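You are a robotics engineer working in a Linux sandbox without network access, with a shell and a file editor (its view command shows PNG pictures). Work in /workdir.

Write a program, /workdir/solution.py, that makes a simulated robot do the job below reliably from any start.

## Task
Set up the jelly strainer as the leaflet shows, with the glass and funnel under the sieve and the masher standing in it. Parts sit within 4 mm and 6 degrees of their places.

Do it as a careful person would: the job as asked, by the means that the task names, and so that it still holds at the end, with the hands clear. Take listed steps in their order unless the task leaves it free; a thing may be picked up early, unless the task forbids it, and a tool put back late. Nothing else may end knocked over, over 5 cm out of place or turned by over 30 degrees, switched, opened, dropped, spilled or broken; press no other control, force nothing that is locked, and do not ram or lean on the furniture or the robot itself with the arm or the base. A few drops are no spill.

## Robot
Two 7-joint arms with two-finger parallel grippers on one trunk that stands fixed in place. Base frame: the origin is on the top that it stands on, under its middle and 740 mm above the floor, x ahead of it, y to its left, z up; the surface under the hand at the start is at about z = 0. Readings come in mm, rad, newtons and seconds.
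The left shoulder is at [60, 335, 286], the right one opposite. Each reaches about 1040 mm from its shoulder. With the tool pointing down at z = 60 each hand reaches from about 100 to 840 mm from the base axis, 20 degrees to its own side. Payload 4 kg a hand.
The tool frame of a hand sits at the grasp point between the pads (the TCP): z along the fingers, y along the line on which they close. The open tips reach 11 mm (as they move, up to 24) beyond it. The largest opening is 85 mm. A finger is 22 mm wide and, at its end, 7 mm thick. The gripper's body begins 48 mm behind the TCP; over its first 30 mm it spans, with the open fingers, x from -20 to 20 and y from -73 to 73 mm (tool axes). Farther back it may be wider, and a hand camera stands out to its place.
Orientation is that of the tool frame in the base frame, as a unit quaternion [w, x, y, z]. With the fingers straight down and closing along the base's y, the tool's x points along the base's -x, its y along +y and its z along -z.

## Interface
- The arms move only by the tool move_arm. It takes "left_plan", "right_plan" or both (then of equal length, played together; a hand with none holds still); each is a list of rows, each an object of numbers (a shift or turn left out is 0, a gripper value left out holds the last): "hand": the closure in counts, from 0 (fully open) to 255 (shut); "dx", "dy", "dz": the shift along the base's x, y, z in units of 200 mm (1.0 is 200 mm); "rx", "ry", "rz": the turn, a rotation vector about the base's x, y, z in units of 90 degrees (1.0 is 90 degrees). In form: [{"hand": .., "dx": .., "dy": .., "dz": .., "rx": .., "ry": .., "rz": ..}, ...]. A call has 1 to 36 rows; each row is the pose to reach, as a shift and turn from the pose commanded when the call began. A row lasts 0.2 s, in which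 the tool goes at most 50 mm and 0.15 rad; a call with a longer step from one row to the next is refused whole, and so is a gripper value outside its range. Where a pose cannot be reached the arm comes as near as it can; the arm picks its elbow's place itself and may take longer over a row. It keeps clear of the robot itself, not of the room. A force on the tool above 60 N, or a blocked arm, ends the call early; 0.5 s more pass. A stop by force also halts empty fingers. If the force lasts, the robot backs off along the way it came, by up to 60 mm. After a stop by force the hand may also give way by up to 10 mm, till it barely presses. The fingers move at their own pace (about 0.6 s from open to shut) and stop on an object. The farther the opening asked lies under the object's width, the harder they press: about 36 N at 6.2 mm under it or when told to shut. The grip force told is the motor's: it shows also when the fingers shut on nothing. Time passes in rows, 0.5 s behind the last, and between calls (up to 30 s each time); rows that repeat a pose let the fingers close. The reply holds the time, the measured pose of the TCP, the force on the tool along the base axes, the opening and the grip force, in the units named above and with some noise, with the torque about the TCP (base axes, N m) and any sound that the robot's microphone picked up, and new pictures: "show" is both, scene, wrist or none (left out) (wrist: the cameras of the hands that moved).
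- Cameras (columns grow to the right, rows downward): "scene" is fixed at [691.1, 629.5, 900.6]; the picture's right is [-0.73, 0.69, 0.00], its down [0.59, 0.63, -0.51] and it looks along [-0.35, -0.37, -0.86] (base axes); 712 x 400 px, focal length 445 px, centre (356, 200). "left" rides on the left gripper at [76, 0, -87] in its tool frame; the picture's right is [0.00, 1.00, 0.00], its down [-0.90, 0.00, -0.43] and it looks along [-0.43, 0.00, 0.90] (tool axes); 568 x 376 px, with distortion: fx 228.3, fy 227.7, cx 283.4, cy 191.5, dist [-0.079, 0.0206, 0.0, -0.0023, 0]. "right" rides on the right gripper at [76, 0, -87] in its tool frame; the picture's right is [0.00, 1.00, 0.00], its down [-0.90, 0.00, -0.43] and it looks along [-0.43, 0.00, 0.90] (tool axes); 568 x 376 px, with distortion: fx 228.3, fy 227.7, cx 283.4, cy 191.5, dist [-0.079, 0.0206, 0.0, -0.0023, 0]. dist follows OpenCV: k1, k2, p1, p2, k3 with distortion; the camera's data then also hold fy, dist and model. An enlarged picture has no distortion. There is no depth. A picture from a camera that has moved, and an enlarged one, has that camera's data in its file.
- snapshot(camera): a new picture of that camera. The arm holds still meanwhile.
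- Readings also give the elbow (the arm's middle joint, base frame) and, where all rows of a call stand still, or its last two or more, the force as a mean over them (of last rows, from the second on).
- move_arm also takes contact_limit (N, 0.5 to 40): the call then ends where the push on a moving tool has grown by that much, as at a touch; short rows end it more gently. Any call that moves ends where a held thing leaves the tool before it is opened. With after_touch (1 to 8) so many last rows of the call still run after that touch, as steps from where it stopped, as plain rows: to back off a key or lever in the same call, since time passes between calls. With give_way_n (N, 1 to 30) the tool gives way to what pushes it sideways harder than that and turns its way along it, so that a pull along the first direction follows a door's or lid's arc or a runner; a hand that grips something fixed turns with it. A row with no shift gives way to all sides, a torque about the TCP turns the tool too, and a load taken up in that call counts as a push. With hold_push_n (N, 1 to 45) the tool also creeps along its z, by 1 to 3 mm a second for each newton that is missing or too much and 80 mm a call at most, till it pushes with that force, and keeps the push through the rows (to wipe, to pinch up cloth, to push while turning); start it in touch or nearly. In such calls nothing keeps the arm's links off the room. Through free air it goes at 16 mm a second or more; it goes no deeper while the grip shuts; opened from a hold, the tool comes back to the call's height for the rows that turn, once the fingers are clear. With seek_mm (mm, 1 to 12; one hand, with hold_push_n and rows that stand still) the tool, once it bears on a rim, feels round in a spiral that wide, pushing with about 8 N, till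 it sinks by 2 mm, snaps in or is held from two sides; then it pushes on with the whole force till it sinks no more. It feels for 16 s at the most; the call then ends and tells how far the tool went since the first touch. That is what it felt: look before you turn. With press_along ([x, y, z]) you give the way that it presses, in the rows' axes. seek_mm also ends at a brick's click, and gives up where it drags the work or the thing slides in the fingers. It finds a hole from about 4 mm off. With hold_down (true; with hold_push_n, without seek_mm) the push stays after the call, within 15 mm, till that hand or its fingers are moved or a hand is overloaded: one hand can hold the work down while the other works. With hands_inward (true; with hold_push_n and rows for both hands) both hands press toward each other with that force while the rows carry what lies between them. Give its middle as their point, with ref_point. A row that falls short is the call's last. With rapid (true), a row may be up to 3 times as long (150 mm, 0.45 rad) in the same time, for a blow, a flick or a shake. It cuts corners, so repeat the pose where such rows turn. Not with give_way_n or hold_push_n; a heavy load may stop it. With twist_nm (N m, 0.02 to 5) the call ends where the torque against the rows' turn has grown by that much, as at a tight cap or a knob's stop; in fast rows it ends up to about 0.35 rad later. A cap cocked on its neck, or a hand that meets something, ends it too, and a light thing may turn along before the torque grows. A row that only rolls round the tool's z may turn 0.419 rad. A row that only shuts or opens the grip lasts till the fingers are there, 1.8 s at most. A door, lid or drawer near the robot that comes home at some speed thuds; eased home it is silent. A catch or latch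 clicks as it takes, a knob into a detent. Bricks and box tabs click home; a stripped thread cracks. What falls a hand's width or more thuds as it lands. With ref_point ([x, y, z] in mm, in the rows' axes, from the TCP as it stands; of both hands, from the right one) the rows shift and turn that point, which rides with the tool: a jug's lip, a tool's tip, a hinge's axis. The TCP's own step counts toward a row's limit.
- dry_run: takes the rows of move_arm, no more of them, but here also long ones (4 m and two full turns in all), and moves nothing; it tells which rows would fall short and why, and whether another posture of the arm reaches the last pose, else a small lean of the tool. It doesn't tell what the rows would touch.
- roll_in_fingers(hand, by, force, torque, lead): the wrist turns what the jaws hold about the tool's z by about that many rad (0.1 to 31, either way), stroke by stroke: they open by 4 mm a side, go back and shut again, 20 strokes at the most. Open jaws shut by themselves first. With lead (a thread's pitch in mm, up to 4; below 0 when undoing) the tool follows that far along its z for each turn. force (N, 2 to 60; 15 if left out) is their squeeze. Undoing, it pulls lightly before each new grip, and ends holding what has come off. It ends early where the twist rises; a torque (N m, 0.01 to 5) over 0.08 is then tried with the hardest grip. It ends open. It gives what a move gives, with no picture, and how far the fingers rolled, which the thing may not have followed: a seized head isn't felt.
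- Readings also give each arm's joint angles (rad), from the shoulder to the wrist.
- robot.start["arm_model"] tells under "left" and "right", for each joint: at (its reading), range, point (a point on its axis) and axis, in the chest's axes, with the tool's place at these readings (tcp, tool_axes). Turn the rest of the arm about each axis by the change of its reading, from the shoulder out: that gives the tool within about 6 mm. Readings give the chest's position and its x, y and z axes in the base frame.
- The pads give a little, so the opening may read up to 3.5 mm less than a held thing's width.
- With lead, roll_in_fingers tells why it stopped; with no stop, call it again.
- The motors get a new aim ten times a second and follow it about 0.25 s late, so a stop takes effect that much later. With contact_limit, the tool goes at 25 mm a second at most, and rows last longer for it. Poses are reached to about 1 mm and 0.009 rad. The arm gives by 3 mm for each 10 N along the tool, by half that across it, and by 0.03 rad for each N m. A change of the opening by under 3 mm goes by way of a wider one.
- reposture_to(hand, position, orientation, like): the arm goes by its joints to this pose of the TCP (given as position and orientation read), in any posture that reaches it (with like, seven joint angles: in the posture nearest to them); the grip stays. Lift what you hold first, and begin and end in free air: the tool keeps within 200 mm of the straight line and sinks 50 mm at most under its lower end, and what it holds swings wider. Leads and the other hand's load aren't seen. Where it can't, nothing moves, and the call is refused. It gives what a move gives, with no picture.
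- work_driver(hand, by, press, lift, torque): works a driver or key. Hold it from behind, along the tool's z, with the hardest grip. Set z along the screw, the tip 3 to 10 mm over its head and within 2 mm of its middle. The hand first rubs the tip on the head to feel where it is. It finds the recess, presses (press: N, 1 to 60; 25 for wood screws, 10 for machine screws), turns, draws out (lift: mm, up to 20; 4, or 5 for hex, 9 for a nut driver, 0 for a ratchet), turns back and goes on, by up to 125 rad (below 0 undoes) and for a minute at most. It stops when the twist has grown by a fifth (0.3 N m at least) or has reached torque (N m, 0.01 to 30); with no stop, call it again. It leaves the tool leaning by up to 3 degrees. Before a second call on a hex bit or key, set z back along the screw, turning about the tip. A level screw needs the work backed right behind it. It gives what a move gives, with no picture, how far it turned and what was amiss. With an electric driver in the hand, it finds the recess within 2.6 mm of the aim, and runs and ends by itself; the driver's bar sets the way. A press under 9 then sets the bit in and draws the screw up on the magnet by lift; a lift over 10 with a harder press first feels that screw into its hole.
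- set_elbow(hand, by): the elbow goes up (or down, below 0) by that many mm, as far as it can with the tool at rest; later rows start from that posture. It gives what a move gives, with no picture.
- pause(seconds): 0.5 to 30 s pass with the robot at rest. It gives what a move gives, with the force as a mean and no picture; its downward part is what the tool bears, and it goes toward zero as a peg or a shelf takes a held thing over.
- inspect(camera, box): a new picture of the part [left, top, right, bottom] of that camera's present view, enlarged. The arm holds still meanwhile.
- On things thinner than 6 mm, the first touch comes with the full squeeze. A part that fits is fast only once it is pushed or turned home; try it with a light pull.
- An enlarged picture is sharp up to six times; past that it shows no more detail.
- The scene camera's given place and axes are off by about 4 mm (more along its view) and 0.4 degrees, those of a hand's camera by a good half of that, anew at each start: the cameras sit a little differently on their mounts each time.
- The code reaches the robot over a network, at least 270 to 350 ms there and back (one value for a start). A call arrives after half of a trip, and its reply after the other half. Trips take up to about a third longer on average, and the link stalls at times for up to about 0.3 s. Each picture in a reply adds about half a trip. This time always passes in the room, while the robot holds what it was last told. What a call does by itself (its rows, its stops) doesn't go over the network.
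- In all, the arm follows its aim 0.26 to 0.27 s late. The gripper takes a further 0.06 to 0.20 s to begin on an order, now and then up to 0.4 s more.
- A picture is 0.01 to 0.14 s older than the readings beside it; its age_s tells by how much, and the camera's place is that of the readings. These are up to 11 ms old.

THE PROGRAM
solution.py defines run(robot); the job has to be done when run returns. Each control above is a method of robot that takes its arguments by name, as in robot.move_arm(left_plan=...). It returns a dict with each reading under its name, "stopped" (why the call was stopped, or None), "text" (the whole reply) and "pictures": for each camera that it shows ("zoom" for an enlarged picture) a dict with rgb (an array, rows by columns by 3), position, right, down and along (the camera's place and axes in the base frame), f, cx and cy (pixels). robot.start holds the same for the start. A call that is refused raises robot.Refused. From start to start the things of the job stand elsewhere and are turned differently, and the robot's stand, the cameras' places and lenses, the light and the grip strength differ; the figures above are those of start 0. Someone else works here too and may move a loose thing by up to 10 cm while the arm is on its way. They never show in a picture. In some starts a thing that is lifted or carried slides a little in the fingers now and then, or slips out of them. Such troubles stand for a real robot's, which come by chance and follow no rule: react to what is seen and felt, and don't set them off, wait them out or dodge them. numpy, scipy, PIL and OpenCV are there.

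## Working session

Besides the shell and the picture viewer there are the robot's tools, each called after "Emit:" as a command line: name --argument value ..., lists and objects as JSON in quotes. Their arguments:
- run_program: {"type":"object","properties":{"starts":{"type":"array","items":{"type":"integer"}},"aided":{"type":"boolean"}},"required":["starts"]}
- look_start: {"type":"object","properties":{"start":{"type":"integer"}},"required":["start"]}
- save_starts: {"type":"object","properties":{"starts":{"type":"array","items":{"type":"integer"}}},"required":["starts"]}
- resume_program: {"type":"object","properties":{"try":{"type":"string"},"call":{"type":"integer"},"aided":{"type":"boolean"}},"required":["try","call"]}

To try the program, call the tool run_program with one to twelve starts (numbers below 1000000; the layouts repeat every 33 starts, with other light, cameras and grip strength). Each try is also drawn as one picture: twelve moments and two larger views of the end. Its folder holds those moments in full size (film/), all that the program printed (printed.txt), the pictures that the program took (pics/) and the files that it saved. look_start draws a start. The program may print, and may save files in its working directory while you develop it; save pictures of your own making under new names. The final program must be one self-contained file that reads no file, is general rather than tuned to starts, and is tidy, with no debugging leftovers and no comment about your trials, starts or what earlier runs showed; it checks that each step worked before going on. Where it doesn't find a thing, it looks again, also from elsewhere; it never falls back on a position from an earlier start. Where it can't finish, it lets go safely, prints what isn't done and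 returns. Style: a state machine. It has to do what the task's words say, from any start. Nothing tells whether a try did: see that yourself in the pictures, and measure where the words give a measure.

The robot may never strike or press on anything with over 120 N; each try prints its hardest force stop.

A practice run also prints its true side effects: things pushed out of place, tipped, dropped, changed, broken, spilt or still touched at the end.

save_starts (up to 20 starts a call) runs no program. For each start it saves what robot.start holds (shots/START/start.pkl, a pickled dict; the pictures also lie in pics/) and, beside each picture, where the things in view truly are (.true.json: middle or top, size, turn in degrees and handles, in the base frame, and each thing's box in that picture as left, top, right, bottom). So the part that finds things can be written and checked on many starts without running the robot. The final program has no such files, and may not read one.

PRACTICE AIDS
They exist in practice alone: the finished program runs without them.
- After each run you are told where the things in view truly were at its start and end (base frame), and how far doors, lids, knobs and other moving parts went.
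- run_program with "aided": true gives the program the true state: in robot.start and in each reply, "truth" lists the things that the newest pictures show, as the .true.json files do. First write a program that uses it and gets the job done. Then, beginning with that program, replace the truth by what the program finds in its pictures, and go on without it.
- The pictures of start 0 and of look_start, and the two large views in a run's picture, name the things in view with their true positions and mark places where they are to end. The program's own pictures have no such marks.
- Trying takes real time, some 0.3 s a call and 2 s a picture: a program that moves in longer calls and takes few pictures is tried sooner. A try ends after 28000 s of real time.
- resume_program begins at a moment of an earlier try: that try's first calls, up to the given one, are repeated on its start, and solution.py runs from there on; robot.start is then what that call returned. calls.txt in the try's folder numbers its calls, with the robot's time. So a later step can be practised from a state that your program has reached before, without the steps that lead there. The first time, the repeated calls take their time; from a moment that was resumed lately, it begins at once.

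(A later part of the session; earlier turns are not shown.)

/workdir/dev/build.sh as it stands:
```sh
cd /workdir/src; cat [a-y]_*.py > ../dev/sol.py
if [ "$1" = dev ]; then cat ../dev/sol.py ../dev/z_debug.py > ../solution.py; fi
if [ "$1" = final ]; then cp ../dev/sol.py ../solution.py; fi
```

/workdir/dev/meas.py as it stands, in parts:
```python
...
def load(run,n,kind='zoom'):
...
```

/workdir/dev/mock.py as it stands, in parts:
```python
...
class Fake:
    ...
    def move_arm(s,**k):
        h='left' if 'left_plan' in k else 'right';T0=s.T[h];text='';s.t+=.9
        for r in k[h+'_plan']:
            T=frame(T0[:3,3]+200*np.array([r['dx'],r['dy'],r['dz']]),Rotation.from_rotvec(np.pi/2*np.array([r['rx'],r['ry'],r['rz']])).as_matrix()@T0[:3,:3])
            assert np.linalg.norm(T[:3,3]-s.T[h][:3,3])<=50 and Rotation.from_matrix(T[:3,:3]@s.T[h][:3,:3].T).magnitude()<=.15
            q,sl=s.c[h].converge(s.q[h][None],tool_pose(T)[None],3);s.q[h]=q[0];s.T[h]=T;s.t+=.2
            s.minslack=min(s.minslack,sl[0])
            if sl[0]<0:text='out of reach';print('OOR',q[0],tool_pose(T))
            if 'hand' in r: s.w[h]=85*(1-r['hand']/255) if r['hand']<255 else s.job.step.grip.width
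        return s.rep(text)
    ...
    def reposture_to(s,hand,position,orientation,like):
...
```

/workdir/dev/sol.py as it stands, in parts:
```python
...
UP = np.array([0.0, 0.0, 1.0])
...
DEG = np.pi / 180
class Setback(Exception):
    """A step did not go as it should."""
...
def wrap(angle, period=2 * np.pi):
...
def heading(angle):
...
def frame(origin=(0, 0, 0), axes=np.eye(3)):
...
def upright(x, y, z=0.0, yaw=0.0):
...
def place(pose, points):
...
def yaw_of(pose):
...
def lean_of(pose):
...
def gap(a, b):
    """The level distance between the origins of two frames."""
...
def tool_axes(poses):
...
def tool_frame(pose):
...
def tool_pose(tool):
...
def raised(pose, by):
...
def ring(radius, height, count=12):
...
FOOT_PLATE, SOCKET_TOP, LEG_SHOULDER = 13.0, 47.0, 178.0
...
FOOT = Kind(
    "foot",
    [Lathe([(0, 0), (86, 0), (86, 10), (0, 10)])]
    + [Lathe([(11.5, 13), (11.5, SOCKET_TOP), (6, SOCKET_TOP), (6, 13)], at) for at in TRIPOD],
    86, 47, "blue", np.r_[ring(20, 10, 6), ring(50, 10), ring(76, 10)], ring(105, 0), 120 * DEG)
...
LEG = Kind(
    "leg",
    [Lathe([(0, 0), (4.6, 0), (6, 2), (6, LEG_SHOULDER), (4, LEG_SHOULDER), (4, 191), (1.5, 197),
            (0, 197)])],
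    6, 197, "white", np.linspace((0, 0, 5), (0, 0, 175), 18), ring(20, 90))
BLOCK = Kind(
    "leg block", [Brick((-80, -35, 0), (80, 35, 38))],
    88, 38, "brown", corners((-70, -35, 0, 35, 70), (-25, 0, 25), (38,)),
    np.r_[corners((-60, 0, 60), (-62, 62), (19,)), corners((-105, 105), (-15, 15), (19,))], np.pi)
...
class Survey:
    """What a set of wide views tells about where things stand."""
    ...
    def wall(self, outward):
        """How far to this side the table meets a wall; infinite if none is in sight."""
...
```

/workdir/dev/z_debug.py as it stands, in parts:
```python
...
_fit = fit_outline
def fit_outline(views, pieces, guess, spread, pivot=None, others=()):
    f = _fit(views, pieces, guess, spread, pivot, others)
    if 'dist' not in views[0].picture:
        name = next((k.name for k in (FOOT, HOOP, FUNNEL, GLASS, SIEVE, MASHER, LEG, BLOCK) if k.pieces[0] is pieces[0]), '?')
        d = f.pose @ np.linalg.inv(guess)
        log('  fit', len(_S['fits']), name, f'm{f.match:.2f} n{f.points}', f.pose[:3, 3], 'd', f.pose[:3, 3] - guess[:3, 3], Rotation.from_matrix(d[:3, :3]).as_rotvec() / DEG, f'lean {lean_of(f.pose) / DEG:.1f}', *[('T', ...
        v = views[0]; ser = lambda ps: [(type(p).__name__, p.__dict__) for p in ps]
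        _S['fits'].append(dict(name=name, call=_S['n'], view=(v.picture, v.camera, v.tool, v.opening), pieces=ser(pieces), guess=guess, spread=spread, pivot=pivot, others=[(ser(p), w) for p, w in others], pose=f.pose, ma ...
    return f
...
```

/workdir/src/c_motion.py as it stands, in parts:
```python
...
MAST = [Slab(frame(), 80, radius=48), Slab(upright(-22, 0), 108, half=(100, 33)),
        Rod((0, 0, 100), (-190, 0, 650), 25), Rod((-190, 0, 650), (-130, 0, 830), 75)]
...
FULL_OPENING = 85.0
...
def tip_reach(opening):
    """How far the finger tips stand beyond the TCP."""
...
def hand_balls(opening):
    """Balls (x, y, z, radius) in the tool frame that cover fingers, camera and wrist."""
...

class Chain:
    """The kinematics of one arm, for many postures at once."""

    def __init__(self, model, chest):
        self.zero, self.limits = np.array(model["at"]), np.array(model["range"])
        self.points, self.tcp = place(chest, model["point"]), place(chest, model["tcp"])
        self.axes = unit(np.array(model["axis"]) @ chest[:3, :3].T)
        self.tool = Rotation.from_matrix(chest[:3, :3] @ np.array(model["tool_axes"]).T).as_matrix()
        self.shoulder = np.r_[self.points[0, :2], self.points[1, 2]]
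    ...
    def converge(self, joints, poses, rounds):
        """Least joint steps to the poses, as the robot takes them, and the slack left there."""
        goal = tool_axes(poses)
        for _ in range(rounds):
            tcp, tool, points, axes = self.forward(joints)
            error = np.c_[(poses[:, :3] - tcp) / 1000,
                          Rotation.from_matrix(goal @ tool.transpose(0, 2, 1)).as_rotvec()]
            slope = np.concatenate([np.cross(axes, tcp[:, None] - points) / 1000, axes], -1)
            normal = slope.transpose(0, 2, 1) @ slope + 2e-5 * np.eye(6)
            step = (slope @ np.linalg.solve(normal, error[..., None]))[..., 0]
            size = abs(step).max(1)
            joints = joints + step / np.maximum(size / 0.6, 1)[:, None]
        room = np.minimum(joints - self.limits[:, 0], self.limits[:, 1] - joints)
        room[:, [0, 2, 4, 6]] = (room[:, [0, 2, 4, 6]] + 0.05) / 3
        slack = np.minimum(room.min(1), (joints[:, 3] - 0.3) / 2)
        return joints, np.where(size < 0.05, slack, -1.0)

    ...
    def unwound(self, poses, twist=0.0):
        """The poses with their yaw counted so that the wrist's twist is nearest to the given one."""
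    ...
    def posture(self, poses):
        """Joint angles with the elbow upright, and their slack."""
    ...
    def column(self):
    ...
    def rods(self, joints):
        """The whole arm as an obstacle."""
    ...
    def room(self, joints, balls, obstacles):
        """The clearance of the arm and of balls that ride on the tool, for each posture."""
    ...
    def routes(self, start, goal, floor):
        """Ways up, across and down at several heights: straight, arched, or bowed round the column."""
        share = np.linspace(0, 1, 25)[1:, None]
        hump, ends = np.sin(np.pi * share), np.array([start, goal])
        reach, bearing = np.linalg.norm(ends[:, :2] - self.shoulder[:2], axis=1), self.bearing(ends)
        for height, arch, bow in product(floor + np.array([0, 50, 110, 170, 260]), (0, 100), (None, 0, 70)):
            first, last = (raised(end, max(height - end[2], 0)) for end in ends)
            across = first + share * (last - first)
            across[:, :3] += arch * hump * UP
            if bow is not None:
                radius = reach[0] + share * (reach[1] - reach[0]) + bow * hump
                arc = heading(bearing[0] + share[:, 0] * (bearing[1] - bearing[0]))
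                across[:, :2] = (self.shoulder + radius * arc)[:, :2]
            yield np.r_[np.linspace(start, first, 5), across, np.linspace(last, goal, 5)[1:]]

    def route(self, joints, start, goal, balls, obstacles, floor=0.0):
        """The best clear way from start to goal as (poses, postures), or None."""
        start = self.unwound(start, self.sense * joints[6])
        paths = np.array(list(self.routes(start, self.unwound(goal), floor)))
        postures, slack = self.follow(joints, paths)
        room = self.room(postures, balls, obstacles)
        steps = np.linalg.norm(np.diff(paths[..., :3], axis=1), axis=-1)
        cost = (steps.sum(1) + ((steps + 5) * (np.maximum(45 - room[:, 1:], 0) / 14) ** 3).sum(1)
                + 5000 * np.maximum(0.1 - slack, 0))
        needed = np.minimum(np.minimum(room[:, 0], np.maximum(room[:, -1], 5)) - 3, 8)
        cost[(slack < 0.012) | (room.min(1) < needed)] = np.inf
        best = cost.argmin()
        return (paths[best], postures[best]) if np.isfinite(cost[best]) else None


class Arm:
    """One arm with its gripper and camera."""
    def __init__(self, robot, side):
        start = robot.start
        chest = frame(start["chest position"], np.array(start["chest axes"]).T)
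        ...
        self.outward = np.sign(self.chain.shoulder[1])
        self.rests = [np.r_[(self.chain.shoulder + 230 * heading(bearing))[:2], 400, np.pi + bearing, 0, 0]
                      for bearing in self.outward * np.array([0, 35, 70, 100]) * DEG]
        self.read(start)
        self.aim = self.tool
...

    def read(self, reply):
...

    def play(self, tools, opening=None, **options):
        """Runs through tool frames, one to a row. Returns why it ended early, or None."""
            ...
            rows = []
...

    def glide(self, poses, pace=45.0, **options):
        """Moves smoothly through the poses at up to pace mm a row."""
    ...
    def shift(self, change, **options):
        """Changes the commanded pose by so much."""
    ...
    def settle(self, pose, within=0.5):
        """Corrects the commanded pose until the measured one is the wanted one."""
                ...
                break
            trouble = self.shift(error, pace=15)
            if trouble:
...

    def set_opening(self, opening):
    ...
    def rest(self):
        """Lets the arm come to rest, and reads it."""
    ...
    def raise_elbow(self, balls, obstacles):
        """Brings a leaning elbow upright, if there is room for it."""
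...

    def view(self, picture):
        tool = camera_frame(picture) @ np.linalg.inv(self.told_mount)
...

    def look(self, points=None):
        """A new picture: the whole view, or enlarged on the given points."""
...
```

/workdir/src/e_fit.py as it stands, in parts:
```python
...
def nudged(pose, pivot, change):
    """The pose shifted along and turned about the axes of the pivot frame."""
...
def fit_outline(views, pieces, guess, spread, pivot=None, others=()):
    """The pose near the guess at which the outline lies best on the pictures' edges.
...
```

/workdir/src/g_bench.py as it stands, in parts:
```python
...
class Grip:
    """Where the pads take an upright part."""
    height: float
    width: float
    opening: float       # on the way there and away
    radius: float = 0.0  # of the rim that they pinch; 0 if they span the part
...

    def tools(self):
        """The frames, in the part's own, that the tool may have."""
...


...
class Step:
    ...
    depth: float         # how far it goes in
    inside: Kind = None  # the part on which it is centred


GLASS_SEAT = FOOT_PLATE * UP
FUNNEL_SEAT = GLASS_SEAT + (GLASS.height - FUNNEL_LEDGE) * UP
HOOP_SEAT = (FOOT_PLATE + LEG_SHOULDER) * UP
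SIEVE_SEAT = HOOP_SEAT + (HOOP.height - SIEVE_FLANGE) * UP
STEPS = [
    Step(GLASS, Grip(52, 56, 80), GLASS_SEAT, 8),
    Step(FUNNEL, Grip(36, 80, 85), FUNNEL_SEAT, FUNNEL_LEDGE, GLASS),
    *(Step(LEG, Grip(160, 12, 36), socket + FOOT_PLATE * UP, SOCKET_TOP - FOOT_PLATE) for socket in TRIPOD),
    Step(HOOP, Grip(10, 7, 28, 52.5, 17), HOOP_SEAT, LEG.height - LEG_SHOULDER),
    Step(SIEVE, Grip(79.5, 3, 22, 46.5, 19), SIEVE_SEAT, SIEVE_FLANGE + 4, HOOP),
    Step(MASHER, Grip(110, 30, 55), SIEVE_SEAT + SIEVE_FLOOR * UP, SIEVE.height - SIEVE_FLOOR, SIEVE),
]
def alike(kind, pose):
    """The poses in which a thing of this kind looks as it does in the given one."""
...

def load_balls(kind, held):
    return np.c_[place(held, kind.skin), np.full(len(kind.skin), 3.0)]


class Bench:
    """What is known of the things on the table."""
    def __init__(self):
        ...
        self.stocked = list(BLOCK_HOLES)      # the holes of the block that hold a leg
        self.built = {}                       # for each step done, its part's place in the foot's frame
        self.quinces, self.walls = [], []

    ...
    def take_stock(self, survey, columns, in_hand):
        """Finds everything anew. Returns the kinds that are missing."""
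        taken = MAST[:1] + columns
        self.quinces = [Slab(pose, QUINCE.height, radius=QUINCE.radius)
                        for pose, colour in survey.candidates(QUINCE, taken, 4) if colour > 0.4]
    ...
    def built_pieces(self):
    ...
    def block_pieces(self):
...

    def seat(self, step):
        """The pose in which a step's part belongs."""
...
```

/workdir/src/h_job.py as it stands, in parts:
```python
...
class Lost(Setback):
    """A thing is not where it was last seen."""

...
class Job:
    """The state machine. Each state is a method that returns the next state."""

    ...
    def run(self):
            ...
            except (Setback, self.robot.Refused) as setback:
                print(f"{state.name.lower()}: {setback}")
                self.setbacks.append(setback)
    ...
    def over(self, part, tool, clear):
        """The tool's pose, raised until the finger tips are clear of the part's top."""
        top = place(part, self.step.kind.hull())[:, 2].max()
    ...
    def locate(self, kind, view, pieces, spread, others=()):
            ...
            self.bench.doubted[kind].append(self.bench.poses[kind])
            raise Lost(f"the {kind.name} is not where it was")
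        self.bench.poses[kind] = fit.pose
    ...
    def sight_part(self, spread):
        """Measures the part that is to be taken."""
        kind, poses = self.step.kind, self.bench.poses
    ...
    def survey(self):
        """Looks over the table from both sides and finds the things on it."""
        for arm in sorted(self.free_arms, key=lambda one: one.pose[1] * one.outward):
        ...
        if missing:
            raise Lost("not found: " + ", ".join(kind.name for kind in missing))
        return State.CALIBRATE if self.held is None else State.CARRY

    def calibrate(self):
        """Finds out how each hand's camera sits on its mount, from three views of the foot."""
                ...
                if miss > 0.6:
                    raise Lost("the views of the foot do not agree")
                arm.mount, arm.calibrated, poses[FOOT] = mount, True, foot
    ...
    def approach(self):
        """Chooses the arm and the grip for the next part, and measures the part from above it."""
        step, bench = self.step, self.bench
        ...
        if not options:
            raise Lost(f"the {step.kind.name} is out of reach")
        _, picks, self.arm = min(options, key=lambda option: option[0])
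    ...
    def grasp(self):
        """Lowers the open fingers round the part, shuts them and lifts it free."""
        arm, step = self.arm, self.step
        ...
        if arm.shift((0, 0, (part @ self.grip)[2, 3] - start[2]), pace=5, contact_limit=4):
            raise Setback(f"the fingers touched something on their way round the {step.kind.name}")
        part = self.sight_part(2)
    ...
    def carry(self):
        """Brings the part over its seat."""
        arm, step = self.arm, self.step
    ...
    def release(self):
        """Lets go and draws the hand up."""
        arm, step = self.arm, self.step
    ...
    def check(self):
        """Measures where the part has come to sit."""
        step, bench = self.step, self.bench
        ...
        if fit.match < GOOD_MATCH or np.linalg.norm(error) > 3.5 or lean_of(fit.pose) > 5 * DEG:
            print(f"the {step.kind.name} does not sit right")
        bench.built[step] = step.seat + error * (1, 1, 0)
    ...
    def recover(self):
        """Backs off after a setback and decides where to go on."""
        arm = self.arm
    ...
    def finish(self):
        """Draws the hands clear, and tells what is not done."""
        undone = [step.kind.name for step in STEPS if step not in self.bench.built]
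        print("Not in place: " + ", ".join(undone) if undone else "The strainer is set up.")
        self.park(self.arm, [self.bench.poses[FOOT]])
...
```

```bash
cd /workdir; python - <<'E'
p='src/g_bench.py';s=open(p).read()
s=s.replace("    width: float\n","    widths: tuple        # between which the opening reads while they hold it\n")
s=s.replace("Grip(52, 56, 80)","Grip(50, (46, 59), 80)").replace("Grip(36, 80, 85)","Grip(31, (72, 83), 85)").replace("Grip(160, 12, 36), socket + FOOT_PLATE * UP, SOCKET_TOP - FOOT_PLATE) for","Grip(160, (6, 15), 36), socket + FOOT_PLATE * UP, SOCKET_TOP - FOOT_PLATE)\n      for")
s=s.replace("Grip(10, 7, 28","Grip(9.5, (3, 11), 28").replace("Grip(79.5, 3, 22, 46.5, 19)","Grip(73, (2, 15), 28, 49.3, 17)").replace("Grip(110, 30, 55)","Grip(108, (20, 33), 55)")
s=s.replace('''    def seat(self, step):''','''    def next_part(self, kind):
        """The pose of the part to be taken; of legs, the one in the block nearest to the foot."""
        if kind is LEG and LEG not in self.poses:
            self.stocked.sort(key=lambda hole: gap(self.poses[BLOCK] @ frame(hole), self.poses[FOOT]))
            self.chosen = self.stocked.pop(0)
            self.poses[LEG] = self.poses[BLOCK] @ frame(self.chosen)
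        return self.poses[kind]

    def seat(self, step):''')
s=s.replace('''        self.built = {} ''','''        self.chosen = None                    # the hole of the leg that is being fetched
        self.built = {} ''')
s=s.replace('''        taken = MAST[:1] + columns
''','''        if self.poses.pop(LEG, None) is not None:
            self.stocked.append(self.chosen)
        taken = MAST[:1] + columns
''')
open(p,'w').write(s)

p='src/c_motion.py';s=open(p).read()
s=s.replace('''        slack = np.minimum(room.min(1), (joints[:, 3] - 0.3) / 2)
''','''        nimble = np.hypot(np.sin(joints[:, 1]), 0.6 * np.cos(joints[:, 2])) / 3 - 0.01
        slack = np.min([room.min(1), (joints[:, 3] - 0.3) / 2, nimble], axis=0)
''')
s=s.replace("np.array([0, 35, 70, 100]) * DEG","np.array([0, 35, 70, 100, -30]) * DEG").replace("(None, 0, 70))","(None, 0, 80, -80))")
s=s.replace('''    def view(self, picture)''','''    def unwind(self):
        """Takes the plainest posture, with the tool where it is. Tells whether that was a change."""
        joints, slack = self.chain.posture(self.pose[None])
        if slack[0] <= 0 or abs(joints[0] - self.joints).max() < 0.3:
            return False
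        x, y, z, w = Rotation.from_matrix(self.tool[:3, :3]).as_quat().tolist()
        self.read(self.robot.reposture_to(hand=self.side, position=self.tool[:3, 3].tolist(),
                                          orientation=[w, x, y, z], like=joints[0].tolist()))
        self.aim = self.tool
        return True

    def view(self, picture)''')
s=s.replace("trouble = self.shift(error, pace=15)","trouble = self.shift(error, pace=4, contact_limit=6)")
open(p,'w').write(s)

p='src/e_fit.py';s=open(p).read()
s=s.replace('''def calibrate(''','''def fit_held(view, kind, guess):
    """The pose of a part in the fingers, where it may have slid down or swung."""
    best = fit_outline([view], kind.pieces, guess, (1, 0.7, 0.5, 0.005, 0.01, 0.01), view.tool)
    bar = best.match + 0.06
    for drop, swing in product((0, 7, 14, 21), (0, 0.2, -0.2)):
        start = frame(-drop * UP) @ nudged(guess, view.tool, np.array([0, 0, 0, 0, swing, 0]))
        fit = fit_outline([view], kind.pieces, start, (3.5, 1, 3, 0.02, 0.07, 0.03), view.tool)
        if fit.match > bar and fit.points > 0.7 * best.points:
            best, bar = fit, fit.match
    return best


def calibrate(''')
open(p,'w').write(s)
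E
cat > src/h_plan.py <<'E'


# ---------------------------------------------------------------- planning for both arms

CARRY_HEIGHT = 130.0  # of the finger tips or the load over the table
HOVER = 28.0          # of a part over what it goes into


class Team:
    """The two arms at the bench: where they can go, and how."""

    def __init__(self, robot, bench):
        self.bench, self.arms = bench, [Arm(robot, side) for side in ("left", "right")]
        self.first_views = [arm.view(arm.lens) for arm in self.arms]
        self.free = [arm for arm in self.arms  # an arm close to a wall stays still
                     if Survey(self.first_views).wall(arm.outward) > abs(arm.chain.shoulder[1]) + 210]

    def other(self, arm):
        return self.arms[arm is self.arms[0]]

    def obstacles(self, arm):
        other = self.other(arm)
        return self.bench.obstacles() + other.chain.rods(other.joints)

    @staticmethod
    def way(arm, joints, start, goals, balls, obstacles):
        """The number of the first goal that has a clear way, and that way; or None."""
        for number, goal in enumerate(goals):
            poses = arm.chain.route(joints, start, goal, balls, obstacles, balls[:, 2].max() + CARRY_HEIGHT)
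            if poses is not None:
                return number, poses
        return None

    def travel(self, arm, goals):
        """Goes to the first of the goals that has a clear way, and returns its number."""
        balls, obstacles = arm.balls(), self.obstacles(arm)
        arm.raise_elbow(balls, obstacles)
        found = self.way(arm, arm.joints, arm.pose, goals, balls, obstacles)
        if not found and arm.chain.room(arm.joints, balls, obstacles) > 25 and arm.unwind():
            found = self.way(arm, arm.joints, arm.pose, goals, balls, obstacles)
        trouble = arm.glide(found[1]) if found else f"the {arm.side} arm has no clear way"
        if trouble:
            raise Setback(trouble)
        return found[0]

    def rests(self, arm, work):
        """The arm's resting poses: first those that keep well away from the places of work."""
        rests = arm.rests[np.isfinite(arm.chain.strain(arm.rests, [0], arm.balls(), self.bench.walls))]
        away = np.min([np.linalg.norm(rests[:, :2] - pose[:2, 3], axis=1) for pose in work], axis=0)
        return rests[np.argsort(-np.minimum(away, 320), kind="stable")] if arm in self.free else []

    def park(self, arm, work):
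        rests = self.rests(arm, work)
        if len(rests) and np.linalg.norm(rests[0, :3] - arm.pose[:3]) > 10:
            self.travel(arm, rests)

    def face(self, arm, point, before_camera, used=()):
        """Brings the point to that place before the camera, if it can from a side not yet used."""
        poses = np.array([(0, 0, 0, yaw, pitch, 0) for yaw in np.arange(0, 360, 20) * DEG
                          for pitch in np.array([-10, 5, 20, 35]) * DEG])
        poses[:, :3] = point - tool_axes(poses) @ place(arm.mount, before_camera)
        cost = arm.chain.strain(poses, [-15, 0], arm.balls(), self.obstacles(arm)) + 100 * abs(poses[:, 4] - 0.2)
        for view in used:
            cost += 200 * np.exp(-wrap(poses[:, 3] - tool_pose(view.tool)[3]) ** 2 / 3)
        goals = cheapest(poses, cost, 6)
        if len(goals):
            self.travel(arm, goals)
            arm.rest()
        return len(goals) > 0

    @staticmethod
    def seatings(step, seat, held):
        """The tool's poses that would put the held part in the seat."""
        return np.array([tool_pose(pose @ np.linalg.inv(held)) for pose in alike(step.kind, seat)])

    def hovers(self, arm, start, step, seat, held, obstacles):
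        """The tool's poses with the part over its seat, and what each costs from each start."""
        poses = arm.chain.unwound(self.seatings(step, seat, held))
        rises = [0, max(step.depth + HOVER, CARRY_HEIGHT - seat[2, 3])]
        strain = arm.chain.strain(poses, rises, hand_balls(step.grip.opening), obstacles)
        twist = abs(arm.chain.unwound(start)[..., 3, None] - poses[:, 3])
        return raised(poses, step.depth + HOVER), strain + 20 * twist

    def picks(self, arm, step, part, seat):
        """The cost of taking the part to its seat with this arm, and the best frames to grip it in."""
        other = self.other(arm)
        rests = self.rests(other, [part, seat])
        parked = other.chain.posture(rests)[0][0] if len(rests) else other.joints
        obstacles = self.bench.obstacles(but=step.kind) + other.chain.rods(parked)
        balls, takes, costs = hand_balls(step.grip.opening), [], []
        for grip in step.grip.tools():
            poses = np.array([tool_pose(pose @ grip) for pose in alike(step.kind, part)])
            putting = self.hovers(arm, poses, step, seat, np.linalg.inv(grip), obstacles)[1].min(1)
            taking = arm.chain.strain(poses, [0, 70, CARRY_HEIGHT], balls, obstacles)
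            takes.append(poses)
            costs.append(taking + putting + 500 * abs(poses[:, 4]))
        takes, costs, good = np.concatenate(takes), np.concatenate(costs), []
        for number in cheapest(np.arange(len(takes)), costs, 12):
            held, start = np.linalg.inv(tool_frame(takes[number])) @ part, raised(takes[number], step.lift)
            goals = cheapest(*self.hovers(arm, start, step, seat, held, obstacles), 3)
            loaded = np.r_[balls, load_balls(step.kind, held)]
            if self.way(arm, arm.chain.posture(start[None])[0][0], start, goals, loaded, obstacles):
                good.append(number)
            if len(good) == 3:
                break
        stretch = 0.4 * max(gap(part, frame(arm.chain.shoulder)) - 450, 0)
        return costs[good].min(initial=np.inf) + stretch, [tool_frame(pose) for pose in takes[good]]


def cheapest(things, costs, count):
    order = np.argsort(costs)[:count]
    return things[order[np.isfinite(costs[order])]]
E
git mv 2>/dev/null; rm src/h_job.py; cat > src/i_job.py <<'E'


# ---------------------------------------------------------------- the job

class State(Enum):
    SURVEY = auto()
    CALIBRATE = auto()
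    APPROACH = auto()
    GRASP = auto()
    CARRY = auto()
    INSERT = auto()
    RELEASE = auto()
    CHECK = auto()
    RECOVER = auto()
    PUT_BACK = auto()
    FINISH = auto()
    DONE = auto()


class Lost(Setback):
    """A thing is not where it was last seen."""


GOOD_MATCH = 0.38
PATIENCE = 5  # setbacks in one step


class Job:
    """The state machine. Each state is a method that returns the next state."""

    def __init__(self, robot):
        self.robot, self.bench = robot, Bench()
        self.team = Team(robot, self.bench)
        self.views = list(self.team.first_views)
        self.arm = self.team.arms[0]  # the one at work
        self.grip = None              # the frame that its tool is to have in the part's
        self.origin = None            # where the part was taken from
        self.setbacks = []            # since the last step was done

    @property
    def step(self):
        return next((step for step in STEPS if step not in self.bench.built), None)

    def run(self):
        state = State.SURVEY
        while state is not State.DONE:
            try:
                state = getattr(self, state.name.lower())()
            except (Setback, self.robot.Refused) as setback:
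                print(f"{state.name.lower()}: {setback}")
                self.setbacks.append(setback)
                state = {State.PUT_BACK: State.FINISH, State.FINISH: State.DONE}.get(
                    state, State.RECOVER if len(self.setbacks) < PATIENCE else State.PUT_BACK)

    # ------------------------------------------------------------ the states

    def survey(self):
        """Looks over the table from both sides and finds the things on it."""
        for arm in sorted(self.team.free, key=lambda one: one.pose[1] * one.outward):
            aside = 60 * (len(self.setbacks) % 3)
            for pose in ((450, arm.outward * (220 + aside), 400, np.pi, 25 * DEG, 0),
                         (230 + aside, arm.outward * 130, 380, np.pi, 0, 0), arm.rests[0]):
                with suppress(Setback):
                    self.team.travel(arm, [np.array(pose, float)])
                    self.views.append(arm.look())
        survey, self.views = Survey(self.views), []
        columns = [arm.chain.column()[0] for arm in self.team.arms]
        missing = self.bench.take_stock(survey, columns, self.arm.load)
        if missing:
            raise Lost("not found: " + ", ".join(kind.name for kind in missing))
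        return State.CARRY if self.arm.load else State.CALIBRATE

    def calibrate(self):
        """Finds out how each hand's camera sits on its mount, from three views of the bare foot."""
        poses = self.bench.poses
        for arm in self.team.free:
            if arm.calibrated or self.bench.built:
                continue
            self.arm, views = arm, []
            self.team.park(self.team.other(arm), [poses[FOOT]])
            for before_camera in ((0, 0, 310), (60, -15, 205), (-60, -15, 205)):
                if self.team.face(arm, poses[FOOT][:3, 3] + 30 * UP, before_camera, views):
                    views.append(arm.look(place(poses[FOOT], FOOT.hull(10))))
                    foot = self.locate(FOOT, views[-1], (7, 7, 3, 0, 0, 0.03 if views[1:] else 0.6))
                    poses[FOOT] = upright(*foot[:2, 3], 0, yaw_of(foot))
            if len(views) > 1:
                mount, foot, miss = calibrate(views, arm.mount, poses[FOOT])
                if miss > 0.7:
                    raise Lost("the views of the foot do not agree")
                arm.mount, arm.calibrated, poses[FOOT] = mount, True, foot
        return State.APPROACH

    def approach(self):
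        """Chooses the arm and the grip for the next part, and measures the part from above it."""
        step, team = self.step, self.team
        part, seat = self.bench.next_part(step.kind), self.bench.seat(step)
        options = [(*team.picks(arm, step, part, seat), arm) for arm in team.free if arm.calibrated]
        options = [option for option in options if option[1]]
        if not options:
            self.bench.doubted[step.kind].append(part)
            raise Lost(f"the {step.kind.name} is out of reach")
        _, tools, self.arm = min(options, key=lambda option: option[0] + 40 * (option[2] is not self.arm))
        team.park(team.other(self.arm), [part, seat])
        chosen = team.travel(self.arm, [self.over(part, tool, 30) for tool in tools])
        self.grip = np.linalg.inv(part) @ tools[chosen]
        self.arm.rest()
        self.sight_part(7)
        return State.GRASP

    def grasp(self):
        """Lowers the open fingers round the part, shuts them and lifts it free."""
        arm, step = self.arm, self.step
        part = self.bench.poses[step.kind]
        start = self.over(part, part @ self.grip, 6)
        arm.glide([raised(start, 20), start], opening=step.grip.opening)
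        arm.settle(start, 0.8)
        if arm.shift((0, 0, (part @ self.grip)[2, 3] - start[2]), pace=5, contact_limit=4):
            raise Lost(f"the fingers touched something on their way round the {step.kind.name}")
        self.origin = self.sight_part(2)
        arm.settle(tool_pose(self.origin @ self.grip), 0.8)
        arm.set_opening(0)
        self.expect_hold()
        arm.load, arm.held = step.kind, np.linalg.inv(arm.tool) @ self.bench.poses.pop(step.kind)
        arm.shift((0, 0, step.lift), pace=10)
        self.expect_hold()
        return State.CARRY

    def carry(self):
        """Brings the part over its seat."""
        self.bring(self.bench.seat(self.step))
        return State.INSERT

    def insert(self):
        """Measures the part in the fingers and the stand under it, and lowers it until it bears."""
        arm, bench = self.arm, self.bench
        part, foot = self.sight_load(), bench.poses[FOOT]
        view = arm.look(place(foot, np.r_[FOOT.hull(5), ring(75, self.step.seat[2] + self.step.depth)]))
        if self.step.kind is LEG:
            self.locate(FOOT, view, (2, 2, 0, 0, 0, 0.02), [(LEG.pieces, part), (bench.built_pieces(), foot)])
        else:
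            self.locate(FOOT, view, (2, 2, 0, 0, 0, 0.02), [(arm.load.pieces, part)], bench.built_pieces())
        self.lower(bench.seat(self.step))
        return State.RELEASE

    def release(self):
        """Lets go and draws the hand up."""
        arm, step = self.arm, self.step
        part = self.bench.poses[step.kind] = arm.tool @ arm.held
        arm.set_opening(step.grip.opening)
        arm.load = None
        arm.glide([self.over(part, arm.aim, 20)], pace=20)
        arm.set_opening(FULL_OPENING)
        return State.CHECK

    def check(self):
        """Measures where the part has come to sit."""
        step, bench = self.step, self.bench
        seat = bench.poses[FOOT] @ frame(step.seat)
        view = self.arm.look(place(seat, step.kind.hull(10)))
        fit = fit_outline([view], step.kind.pieces, seat, (2, 2, 2, 0.02, 0.02, 0.02 * bool(step.kind.period)),
                          others=[(FOOT.pieces + bench.built_pieces(), bench.poses[FOOT])])
        middle = step.kind.height / 2 * UP
        error = place(np.linalg.inv(seat) @ fit.pose, middle) - middle
        if fit.match < GOOD_MATCH or np.linalg.norm(error) > 3.5 or lean_of(fit.pose) > 5 * DEG:
            print(f"the {step.kind.name} does not sit right")
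        bench.built[step] = step.seat + error * (1, 1, 0)
        del bench.poses[step.kind]
        self.setbacks.clear()
        return State.APPROACH if self.step else State.FINISH

    def recover(self):
        """Backs off after a setback and decides where to go on."""
        arm = self.arm
        if arm.load and self.holds():
            arm.shift((0, 0, 40), pace=10)
            return State.SURVEY if isinstance(self.setbacks[-1], Lost) else State.CARRY
        arm.load = None
        arm.set_opening(max(arm.opening, self.step.grip.opening))
        arm.shift((0, 0, np.clip(280 - arm.pose[2], 0, 80)), pace=20)
        arm.set_opening(FULL_OPENING)
        return State.SURVEY

    def put_back(self):
        """Returns a part that cannot be fitted to where it came from."""
        if self.arm.load and self.holds():
            self.bring(self.origin)
            self.sight_load()
            self.lower(self.origin)
            self.release()
        return State.FINISH

    def finish(self):
        """Draws the hands clear, and tells what is not done."""
        undone = [step.kind.name for step in STEPS if step not in self.bench.built]
        print("Not in place: " + ", ".join(undone) if undone else "The strainer is set up.")
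        self.team.park(self.arm, [self.bench.poses.get(FOOT, frame())])
        return State.DONE

    # ------------------------------------------------------------ moves within the states

    def over(self, part, tool, clear):
        """The tool's pose, raised until the finger tips are clear of the part's top."""
        top = place(part, self.step.kind.hull())[:, 2].max()
        return raised(tool_pose(tool), top + clear + tip_reach(self.step.grip.opening) - tool[2, 3])

    def as_held(self, seat):
        """The seat turned, as far as the part's shape allows, the way the part is now."""
        yaw, period = yaw_of(self.arm.tool @ self.arm.held), self.step.kind.period
        return upright(*seat[:3, 3], yaw + (wrap(yaw_of(seat) - yaw, period) if period else 0))

    def bring(self, seat):
        arm, team = self.arm, self.team
        team.park(team.other(arm), [arm.tool, seat])
        hovers = team.hovers(arm, arm.pose, self.step, self.as_held(seat), arm.held, team.obstacles(arm))
        team.travel(arm, cheapest(*hovers, 8))
        arm.rest()

    def lower(self, seat):
        arm, step = self.arm, self.step
        seated = tool_pose(self.as_held(seat) @ np.linalg.inv(arm.held))
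        entry = raised(seated, step.depth + 3)
        if not arm.glide([raised(entry, max(arm.pose[2] - entry[2] - 4, 3)), entry], pace=5, contact_limit=5):
            arm.settle(entry, 0.45 if step.kind is LEG else 0.7)
            arm.shift((0, 0, -step.depth - 6), pace=4, contact_limit=5)
        self.expect_hold()
        if arm.pose[2] > seated[2] + 2.5:
            raise Setback(f"the {step.kind.name} stopped {arm.pose[2] - seated[2]:.0f} mm short of its seat")

    # ------------------------------------------------------------ looking and feeling

    def holds(self):
        least, most = self.step.grip.widths
        return least < self.arm.opening < most

    def expect_hold(self):
        if not self.holds():
            raise Lost(f"the fingers, {self.arm.opening:.0f} mm apart, do not hold the {self.step.kind.name}")

    def locate(self, kind, view, spread, others=(), extra=()):
        """Measures a thing, with any extra pieces on it, near where it was last seen."""
        fit = fit_outline([view], [*kind.pieces, *extra], self.bench.poses[kind], spread, others=others)
        if fit.match < GOOD_MATCH:
            self.bench.doubted[kind].append(self.bench.poses[kind])
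            raise Lost(f"the {kind.name} is not where it was")
        self.bench.poses[kind] = fit.pose
        return fit.pose

    def sight_part(self, spread):
        """Measures the part that is to be taken."""
        kind, poses = self.step.kind, self.bench.poses
        view = self.arm.look(place(poses[kind], kind.hull(2 * spread + 6)))
        lean, others = (0.01, [(self.bench.block_pieces(), poses[BLOCK])]) if kind is LEG else (0, [])
        return self.locate(kind, view, (spread, spread, 0, lean, lean, kind.period * spread / 24), others)

    def sight_load(self):
        """Measures how the part sits in the fingers."""
        arm = self.arm
        self.expect_hold()
        guess = arm.tool @ arm.held
        hull = place(guess, arm.load.hull(10))
        fit = fit_held(arm.look(np.r_[hull, hull - 25 * UP]), arm.load, guess)
        if fit.match < GOOD_MATCH:
            raise Setback(f"the {arm.load.name} cannot be made out in the fingers")
        arm.held = np.linalg.inv(arm.tool) @ fit.pose
        return fit.pose


def run(robot):
    Job(robot).run()
E
python - <<'E'
p='src/c_motion.py';s=open(p).read()
s=s.replace('''        self.rests = [np.r_[(self.chain.shoulder + 230 * heading(bearing))[:2], 400, np.pi + bearing, 0, 0]
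                      for bearing in self.outward * np.array([0, 35, 70, 100, -30]) * DEG]
''','''        self.rests = np.array([(*(self.chain.shoulder + 230 * heading(bearing))[:2], 400, np.pi + bearing, 0, 0)
                               for bearing in self.outward * np.array([0, 35, 70, 100, -30]) * DEG])
        self.load = self.held = None  # the kind of part in the fingers, and its frame in the tool's
''')
s=s.replace('''    def play(self''','''    def balls(self):
        balls = hand_balls(self.opening)
        return np.r_[balls, load_balls(self.load, self.held)] if self.load else balls

    def play(self''')
s=s.replace('''class Chain:''','''def load_balls(kind, held):
    return np.c_[place(held, kind.skin), np.full(len(kind.skin), 3.0)]


class Chain:''')
s=s.replace('way from start to goal as (poses, postures), or None','way from start to goal as poses, or None').replace("(paths[best], postures[best]) if","paths[best] if")
open(p,'w').write(s)
p='src/g_bench.py';s=open(p).read()
s=s.replace('''def load_balls(kind, held):
    return np.c_[place(held, kind.skin), np.full(len(kind.skin), 3.0)]


''','')
s=s.replace('''on which it is centred
''','''on which it is centred

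    @property
    def lift(self):
        """How far the part has to rise to come free."""
        return 48 if self.kind is LEG else 20
''')
open(p,'w').write(s)
p='dev/mock.py';s=open(p).read()
s=s.replace("s.job.step.grip.width","np.mean(s.job.step.grip.widths)");open(p,'w').write(s)
p='dev/z_debug.py';s=open(p).read()
s=s.replace('''    f = _fit(views, pieces, guess, spread, pivot, others)
    if 'dist' not in views[0].picture:''','''    return _note(_fit(views, pieces, guess, spread, pivot, others), views, pieces, guess, spread, pivot, others)
_held = fit_held
def fit_held(view, kind, guess):
    _S['quiet'] = 1; f = _held(view, kind, guess); _S['quiet'] = 0
    return _note(f, [view], kind.pieces, guess, (1, 0.7, 0.5, 0.005, 0.01, 0.01), view.tool, ())
def _note(f, views, pieces, guess, spread, pivot, others):
    if 'dist' not in views[0].picture and not _S.get('quiet'):''')
open(p,'w').write(s)
E
sh dev/build.sh dev; cd dev; for seed in 0 ; do OMP_NUM_THREADS=1 python mock.py $seed | grep -E ":|OOR|sl0.0[0-3]|^1/"; done;  OMP_NUM_THREADS=1 python mock.py 2 2 5 23 27
```

```text
0/0 l-12 l l l l r t348 e7 cpu19 sl0.06 approach: the sieve is out of reach; approach: the sieve is out of reach; approach: the sieve is out of reach; approach: the sieve is out of reach; approach: the sieve is out of reach; Not in place: sieve, masher; 
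1/0 l r-12 l l l l t351 e6 cpu23 sl0.07 approach: the sieve is out of reach; approach: the sieve is out of reach; approach: the sieve is out of reach; approach: the sieve is out of reach; approach: the sieve is out of reach; Not in place: sieve, masher; 
2/0 r r-12 l l-12 l l t367 e11 cpu26 sl0.03 approach: the sieve is out of reach; approach: the sieve is out of reach; approach: the sieve is out of reach; approach: the sieve is out of reach; approach: the sieve is out of reach; Not in place: sieve, masher; 
3/0 r-12 r-12 r r12 r-12 r t275 e2 cpu19 sl0.07 carry: the right arm has no clear way; carry: the right arm has no clear way; carry: the right arm has no clear way; approach: the sieve is out of reach; approach: the sieve is out of reach; approach: the sieve is out of reach; ap
4/0 r r r l l l t351 e6 cpu24 sl0.09 approach: the sieve is out of reach; approach: the sieve is out of reach; approach: the sieve is out of reach; approach: the sieve is out of reach; approach: the sieve is out of reach; Not in place: sieve, masher; 
5/0 l-12 l-12 l l l r12 t354 e7 cpu23 sl0.06 approach: the sieve is out of reach; approach: the sieve is out of reach; approach: the sieve is out of reach; approach: the sieve is out of reach; approach: the sieve is out of reach; Not in place: sieve, masher; 
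6/0 l-12 l l l-12 l r t357 e7 cpu23 sl0.09 approach: the sieve is out of reach; approach: the sieve is out of reach; approach: the sieve is out of reach; approach: the sieve is out of reach; approach: the sieve is out of reach; Not in place: sieve, masher; 
7/0 l r l l l l t361 e5 cpu24 sl0.07 approach: the sieve is out of reach; approach: the sieve is out of reach; approach: the sieve is out of reach; approach: the sieve is out of reach; approach: the sieve is out of reach; Not in place: sieve, masher; 
8/0 r r-12 l l l l t351 e7 cpu27 sl0.04 approach: the sieve is out of reach; approach: the sieve is out of reach; approach: the sieve is out of reach; approach: the sieve is out of reach; approach: the sieve is out of reach; Not in place: sieve, masher; 
9/0 l l-34 l l l l t355 e9 cpu24 sl0.09 approach: the sieve is out of reach; approach: the sieve is out of reach; approach: the sieve is out of reach; approach: the sieve is out of reach; approach: the sieve is out of reach; Not in place: sieve, masher; 
10/0 r-12 l-34 l12 l l l t363 e9 cpu27 sl0.09 approach: the sieve is out of reach; approach: the sieve is out of reach; approach: the sieve is out of reach; approach: the sieve is out of reach; approach: the sieve is out of reach; Not in place: sieve, masher; 
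11/0 r12 l-34 l l-12 l l t355 e8 cpu27 sl0.13 approach: the sieve is out of reach; approach: the sieve is out of reach; approach: the sieve is out of reach; approach: the sieve is out of reach; approach: the sieve is out of reach; Not in place: sieve, masher; 
12/0 r l-34 l l l l t352 e9 cpu26 sl0.12 approach: the sieve is out of reach; approach: the sieve is out of reach; approach: the sieve is out of reach; approach: the sieve is out of reach; approach: the sieve is out of reach; Not in place: sieve, masher; 
13/0 r r r r l l t358 e8 cpu27 sl0.07 approach: the sieve is out of reach; approach: the sieve is out of reach; approach: the sieve is out of reach; approach: the sieve is out of reach; approach: the sieve is out of reach; Not in place: sieve, masher; 
14/0 l-12 l12 l l l l t345 e6 cpu19 sl0.09 approach: the sieve is out of reach; approach: the sieve is out of reach; approach: the sieve is out of reach; approach: the sieve is out of reach; approach: the sieve is out of reach; Not in place: sieve, masher; 
15/0 r l-24 l l l l t354 e5 cpu22 sl0.09 approach: the sieve is out of reach; approach: the sieve is out of reach; approach: the sieve is out of reach; approach: the sieve is out of reach; approach: the sieve is out of reach; Not in place: sieve, masher; 
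16/0 r-12 l l l l l t357 e8 cpu23 sl0.07 approach: the sieve is out of reach; approach: the sieve is out of reach; approach: the sieve is out of reach; approach: the sieve is out of reach; approach: the sieve is out of reach; Not in place: sieve, masher; 
17/0 l l l l l r t347 e7 cpu18 sl0.14 approach: the sieve is out of reach; approach: the sieve is out of reach; approach: the sieve is out of reach; approach: the sieve is out of reach; approach: the sieve is out of reach; Not in place: sieve, masher; 
18/0 l l l l l r t365 e10 cpu20 sl0.07 approach: the sieve is out of reach; approach: the sieve is out of reach; approach: the sieve is out of reach; approach: the sieve is out of reach; approach: the sieve is out of reach; Not in place: sieve, masher; 
19/0 r r-12 l l l l t341 e6 cpu23 sl0.06 approach: the sieve is out of reach; approach: the sieve is out of reach; approach: the sieve is out of reach; approach: the sieve is out of reach; approach: the sieve is out of reach; Not in place: sieve, masher; 
20/0 l-24 l-24 l l-24 l-12 l t351 e8 cpu20 sl0.07 approach: the sieve is out of reach; approach: the sieve is out of reach; approach: the sieve is out of reach; approach: the sieve is out of reach; approach: the sieve is out of reach; Not in place: sieve, masher; 
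21/0 l r l l-12 l-12 l t358 e7 cpu29 sl0.07 approach: the sieve is out of reach; approach: the sieve is out of reach; approach: the sieve is out of reach; approach: the sieve is out of reach; approach: the sieve is out of reach; Not in place: sieve, masher; 
22/0 r l l l l-12 r t344 e7 cpu19 sl0.07 approach: the sieve is out of reach; approach: the sieve is out of reach; approach: the sieve is out of reach; approach: the sieve is out of reach; approach: the sieve is out of reach; Not in place: sieve, masher; 
23/0 r r-12 r l l l t354 e7 cpu23 sl0.11 approach: the sieve is out of reach; approach: the sieve is out of reach; approach: the sieve is out of reach; approach: the sieve is out of reach; approach: the sieve is out of reach; Not in place: sieve, masher; 
24/0 r r-12 r l l l t356 e8 cpu25 sl0.14 approach: the sieve is out of reach; approach: the sieve is out of reach; approach: the sieve is out of reach; approach: the sieve is out of reach; approach: the sieve is out of reach; Not in place: sieve, masher; 
25/0 l l l l l l t338 e5 cpu20 sl0.12 approach: the sieve is out of reach; approach: the sieve is out of reach; approach: the sieve is out of reach; approach: the sieve is out of reach; approach: the sieve is out of reach; Not in place: sieve, masher; 
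26/0 r r l l l l t356 e8 cpu22 sl0.07 approach: the sieve is out of reach; approach: the sieve is out of reach; approach: the sieve is out of reach; approach: the sieve is out of reach; approach: the sieve is out of reach; Not in place: sieve, masher; 
27/0 r r l l l l t364 e11 cpu23 sl0.07 approach: the sieve is out of reach; approach: the sieve is out of reach; approach: the sieve is out of reach; approach: the sieve is out of reach; approach: the sieve is out of reach; Not in place: sieve, masher; 
28/0 l12 l12 l l l l r t384 e8 cpu25 sl-0.01 OOR [-0.09  0.57  0.7   2.38 -0.9   0.67  3.12] [297.   429.    52.34   1.57   0.21   0.  ]; OOR [-0.1   0.57  0.69  2.38 -0.91  0.67  3.13] [297.   429.    50.     1.57   0.21   0.  ]; grasp: the fingers touched something on thei
29/0 r r l l l l t353 e9 cpu26 sl0.06 approach: the sieve is out of reach; approach: the sieve is out of reach; approach: the sieve is out of reach; approach: the sieve is out of reach; approach: the sieve is out of reach; Not in place: sieve, masher; 
30/0 r r l l l l t355 e8 cpu29 sl0.08 approach: the sieve is out of reach; approach: the sieve is out of reach; approach: the sieve is out of reach; approach: the sieve is out of reach; approach: the sieve is out of reach; Not in place: sieve, masher; 
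31/0 l12 l l l l r12 t361 e8 cpu20 sl0.07 approach: the sieve is out of reach; approach: the sieve is out of reach; approach: the sieve is out of reach; approach: the sieve is out of reach; approach: the sieve is out of reach; Not in place: sieve, masher; 
32/0 r r l l l l t340 e5 cpu29 sl0.05 approach: the sieve is out of reach; approach: the sieve is out of reach; approach: the sieve is out of reach; approach: the sieve is out of reach; approach: the sieve is out of reach; Not in place: sieve, masher; 
36/0 r-12 r-24 r r12 r-12 r t268 e3 cpu12 sl0.07 approach: the sieve is out of reach; approach: the sieve is out of reach; approach: the sieve is out of reach; approach: the sieve is out of reach; approach: the sieve is out of reach; Not in place: sieve, masher; 
69/0 r-12 r-12 r r12 r-12 r t271 e3 cpu16 sl0.04 approach: the sieve is out of reach; approach: the sieve is out of reach; approach: the sieve is out of reach; approach: the sieve is out of reach; approach: the sieve is out of reach; Not in place: sieve, masher; 
135/0 r-12 r-12 r r12 r-12 r t273 e4 cpu15 sl0.07 approach: the sieve is out of reach; approach: the sieve is out of reach; approach: the sieve is out of reach; approach: the sieve is out of reach; approach: the sieve is out of reach; Not in place: sieve, masher; 
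2/2 r-12 r-12 l l l l t383 e14 cpu29 sl0.03 approach: the sieve is out of reach; approach: the sieve is out of reach; approach: the sieve is out of reach; approach: the sieve is out of reach; approach: the sieve is out of reach; Not in place: sieve, masher; 
5/2 l-24 l-12 l-12 l-12 l l-24 t354 e8 cpu24 sl0.12 approach: the sieve is out of reach; approach: the sieve is out of reach; approach: the sieve is out of reach; approach: the sieve is out of reach; approach: the sieve is out of reach; Not in place: sieve, masher; 
23/2 r r r l l l t347 e6 cpu22 sl0.11 approach: the sieve is out of reach; approach: the sieve is out of reach; approach: the sieve is out of reach; approach: the sieve is out of reach; approach: the sieve is out of reach; Not in place: sieve, masher; 
27/2 l r l l l l t361 e8 cpu25 sl0.07 approach: the sieve is out of reach; approach: the sieve is out of reach; approach: the sieve is out of reach; approach: the sieve is out of reach; approach: the sieve is out of reach; Not in place: sieve, masher; 
```

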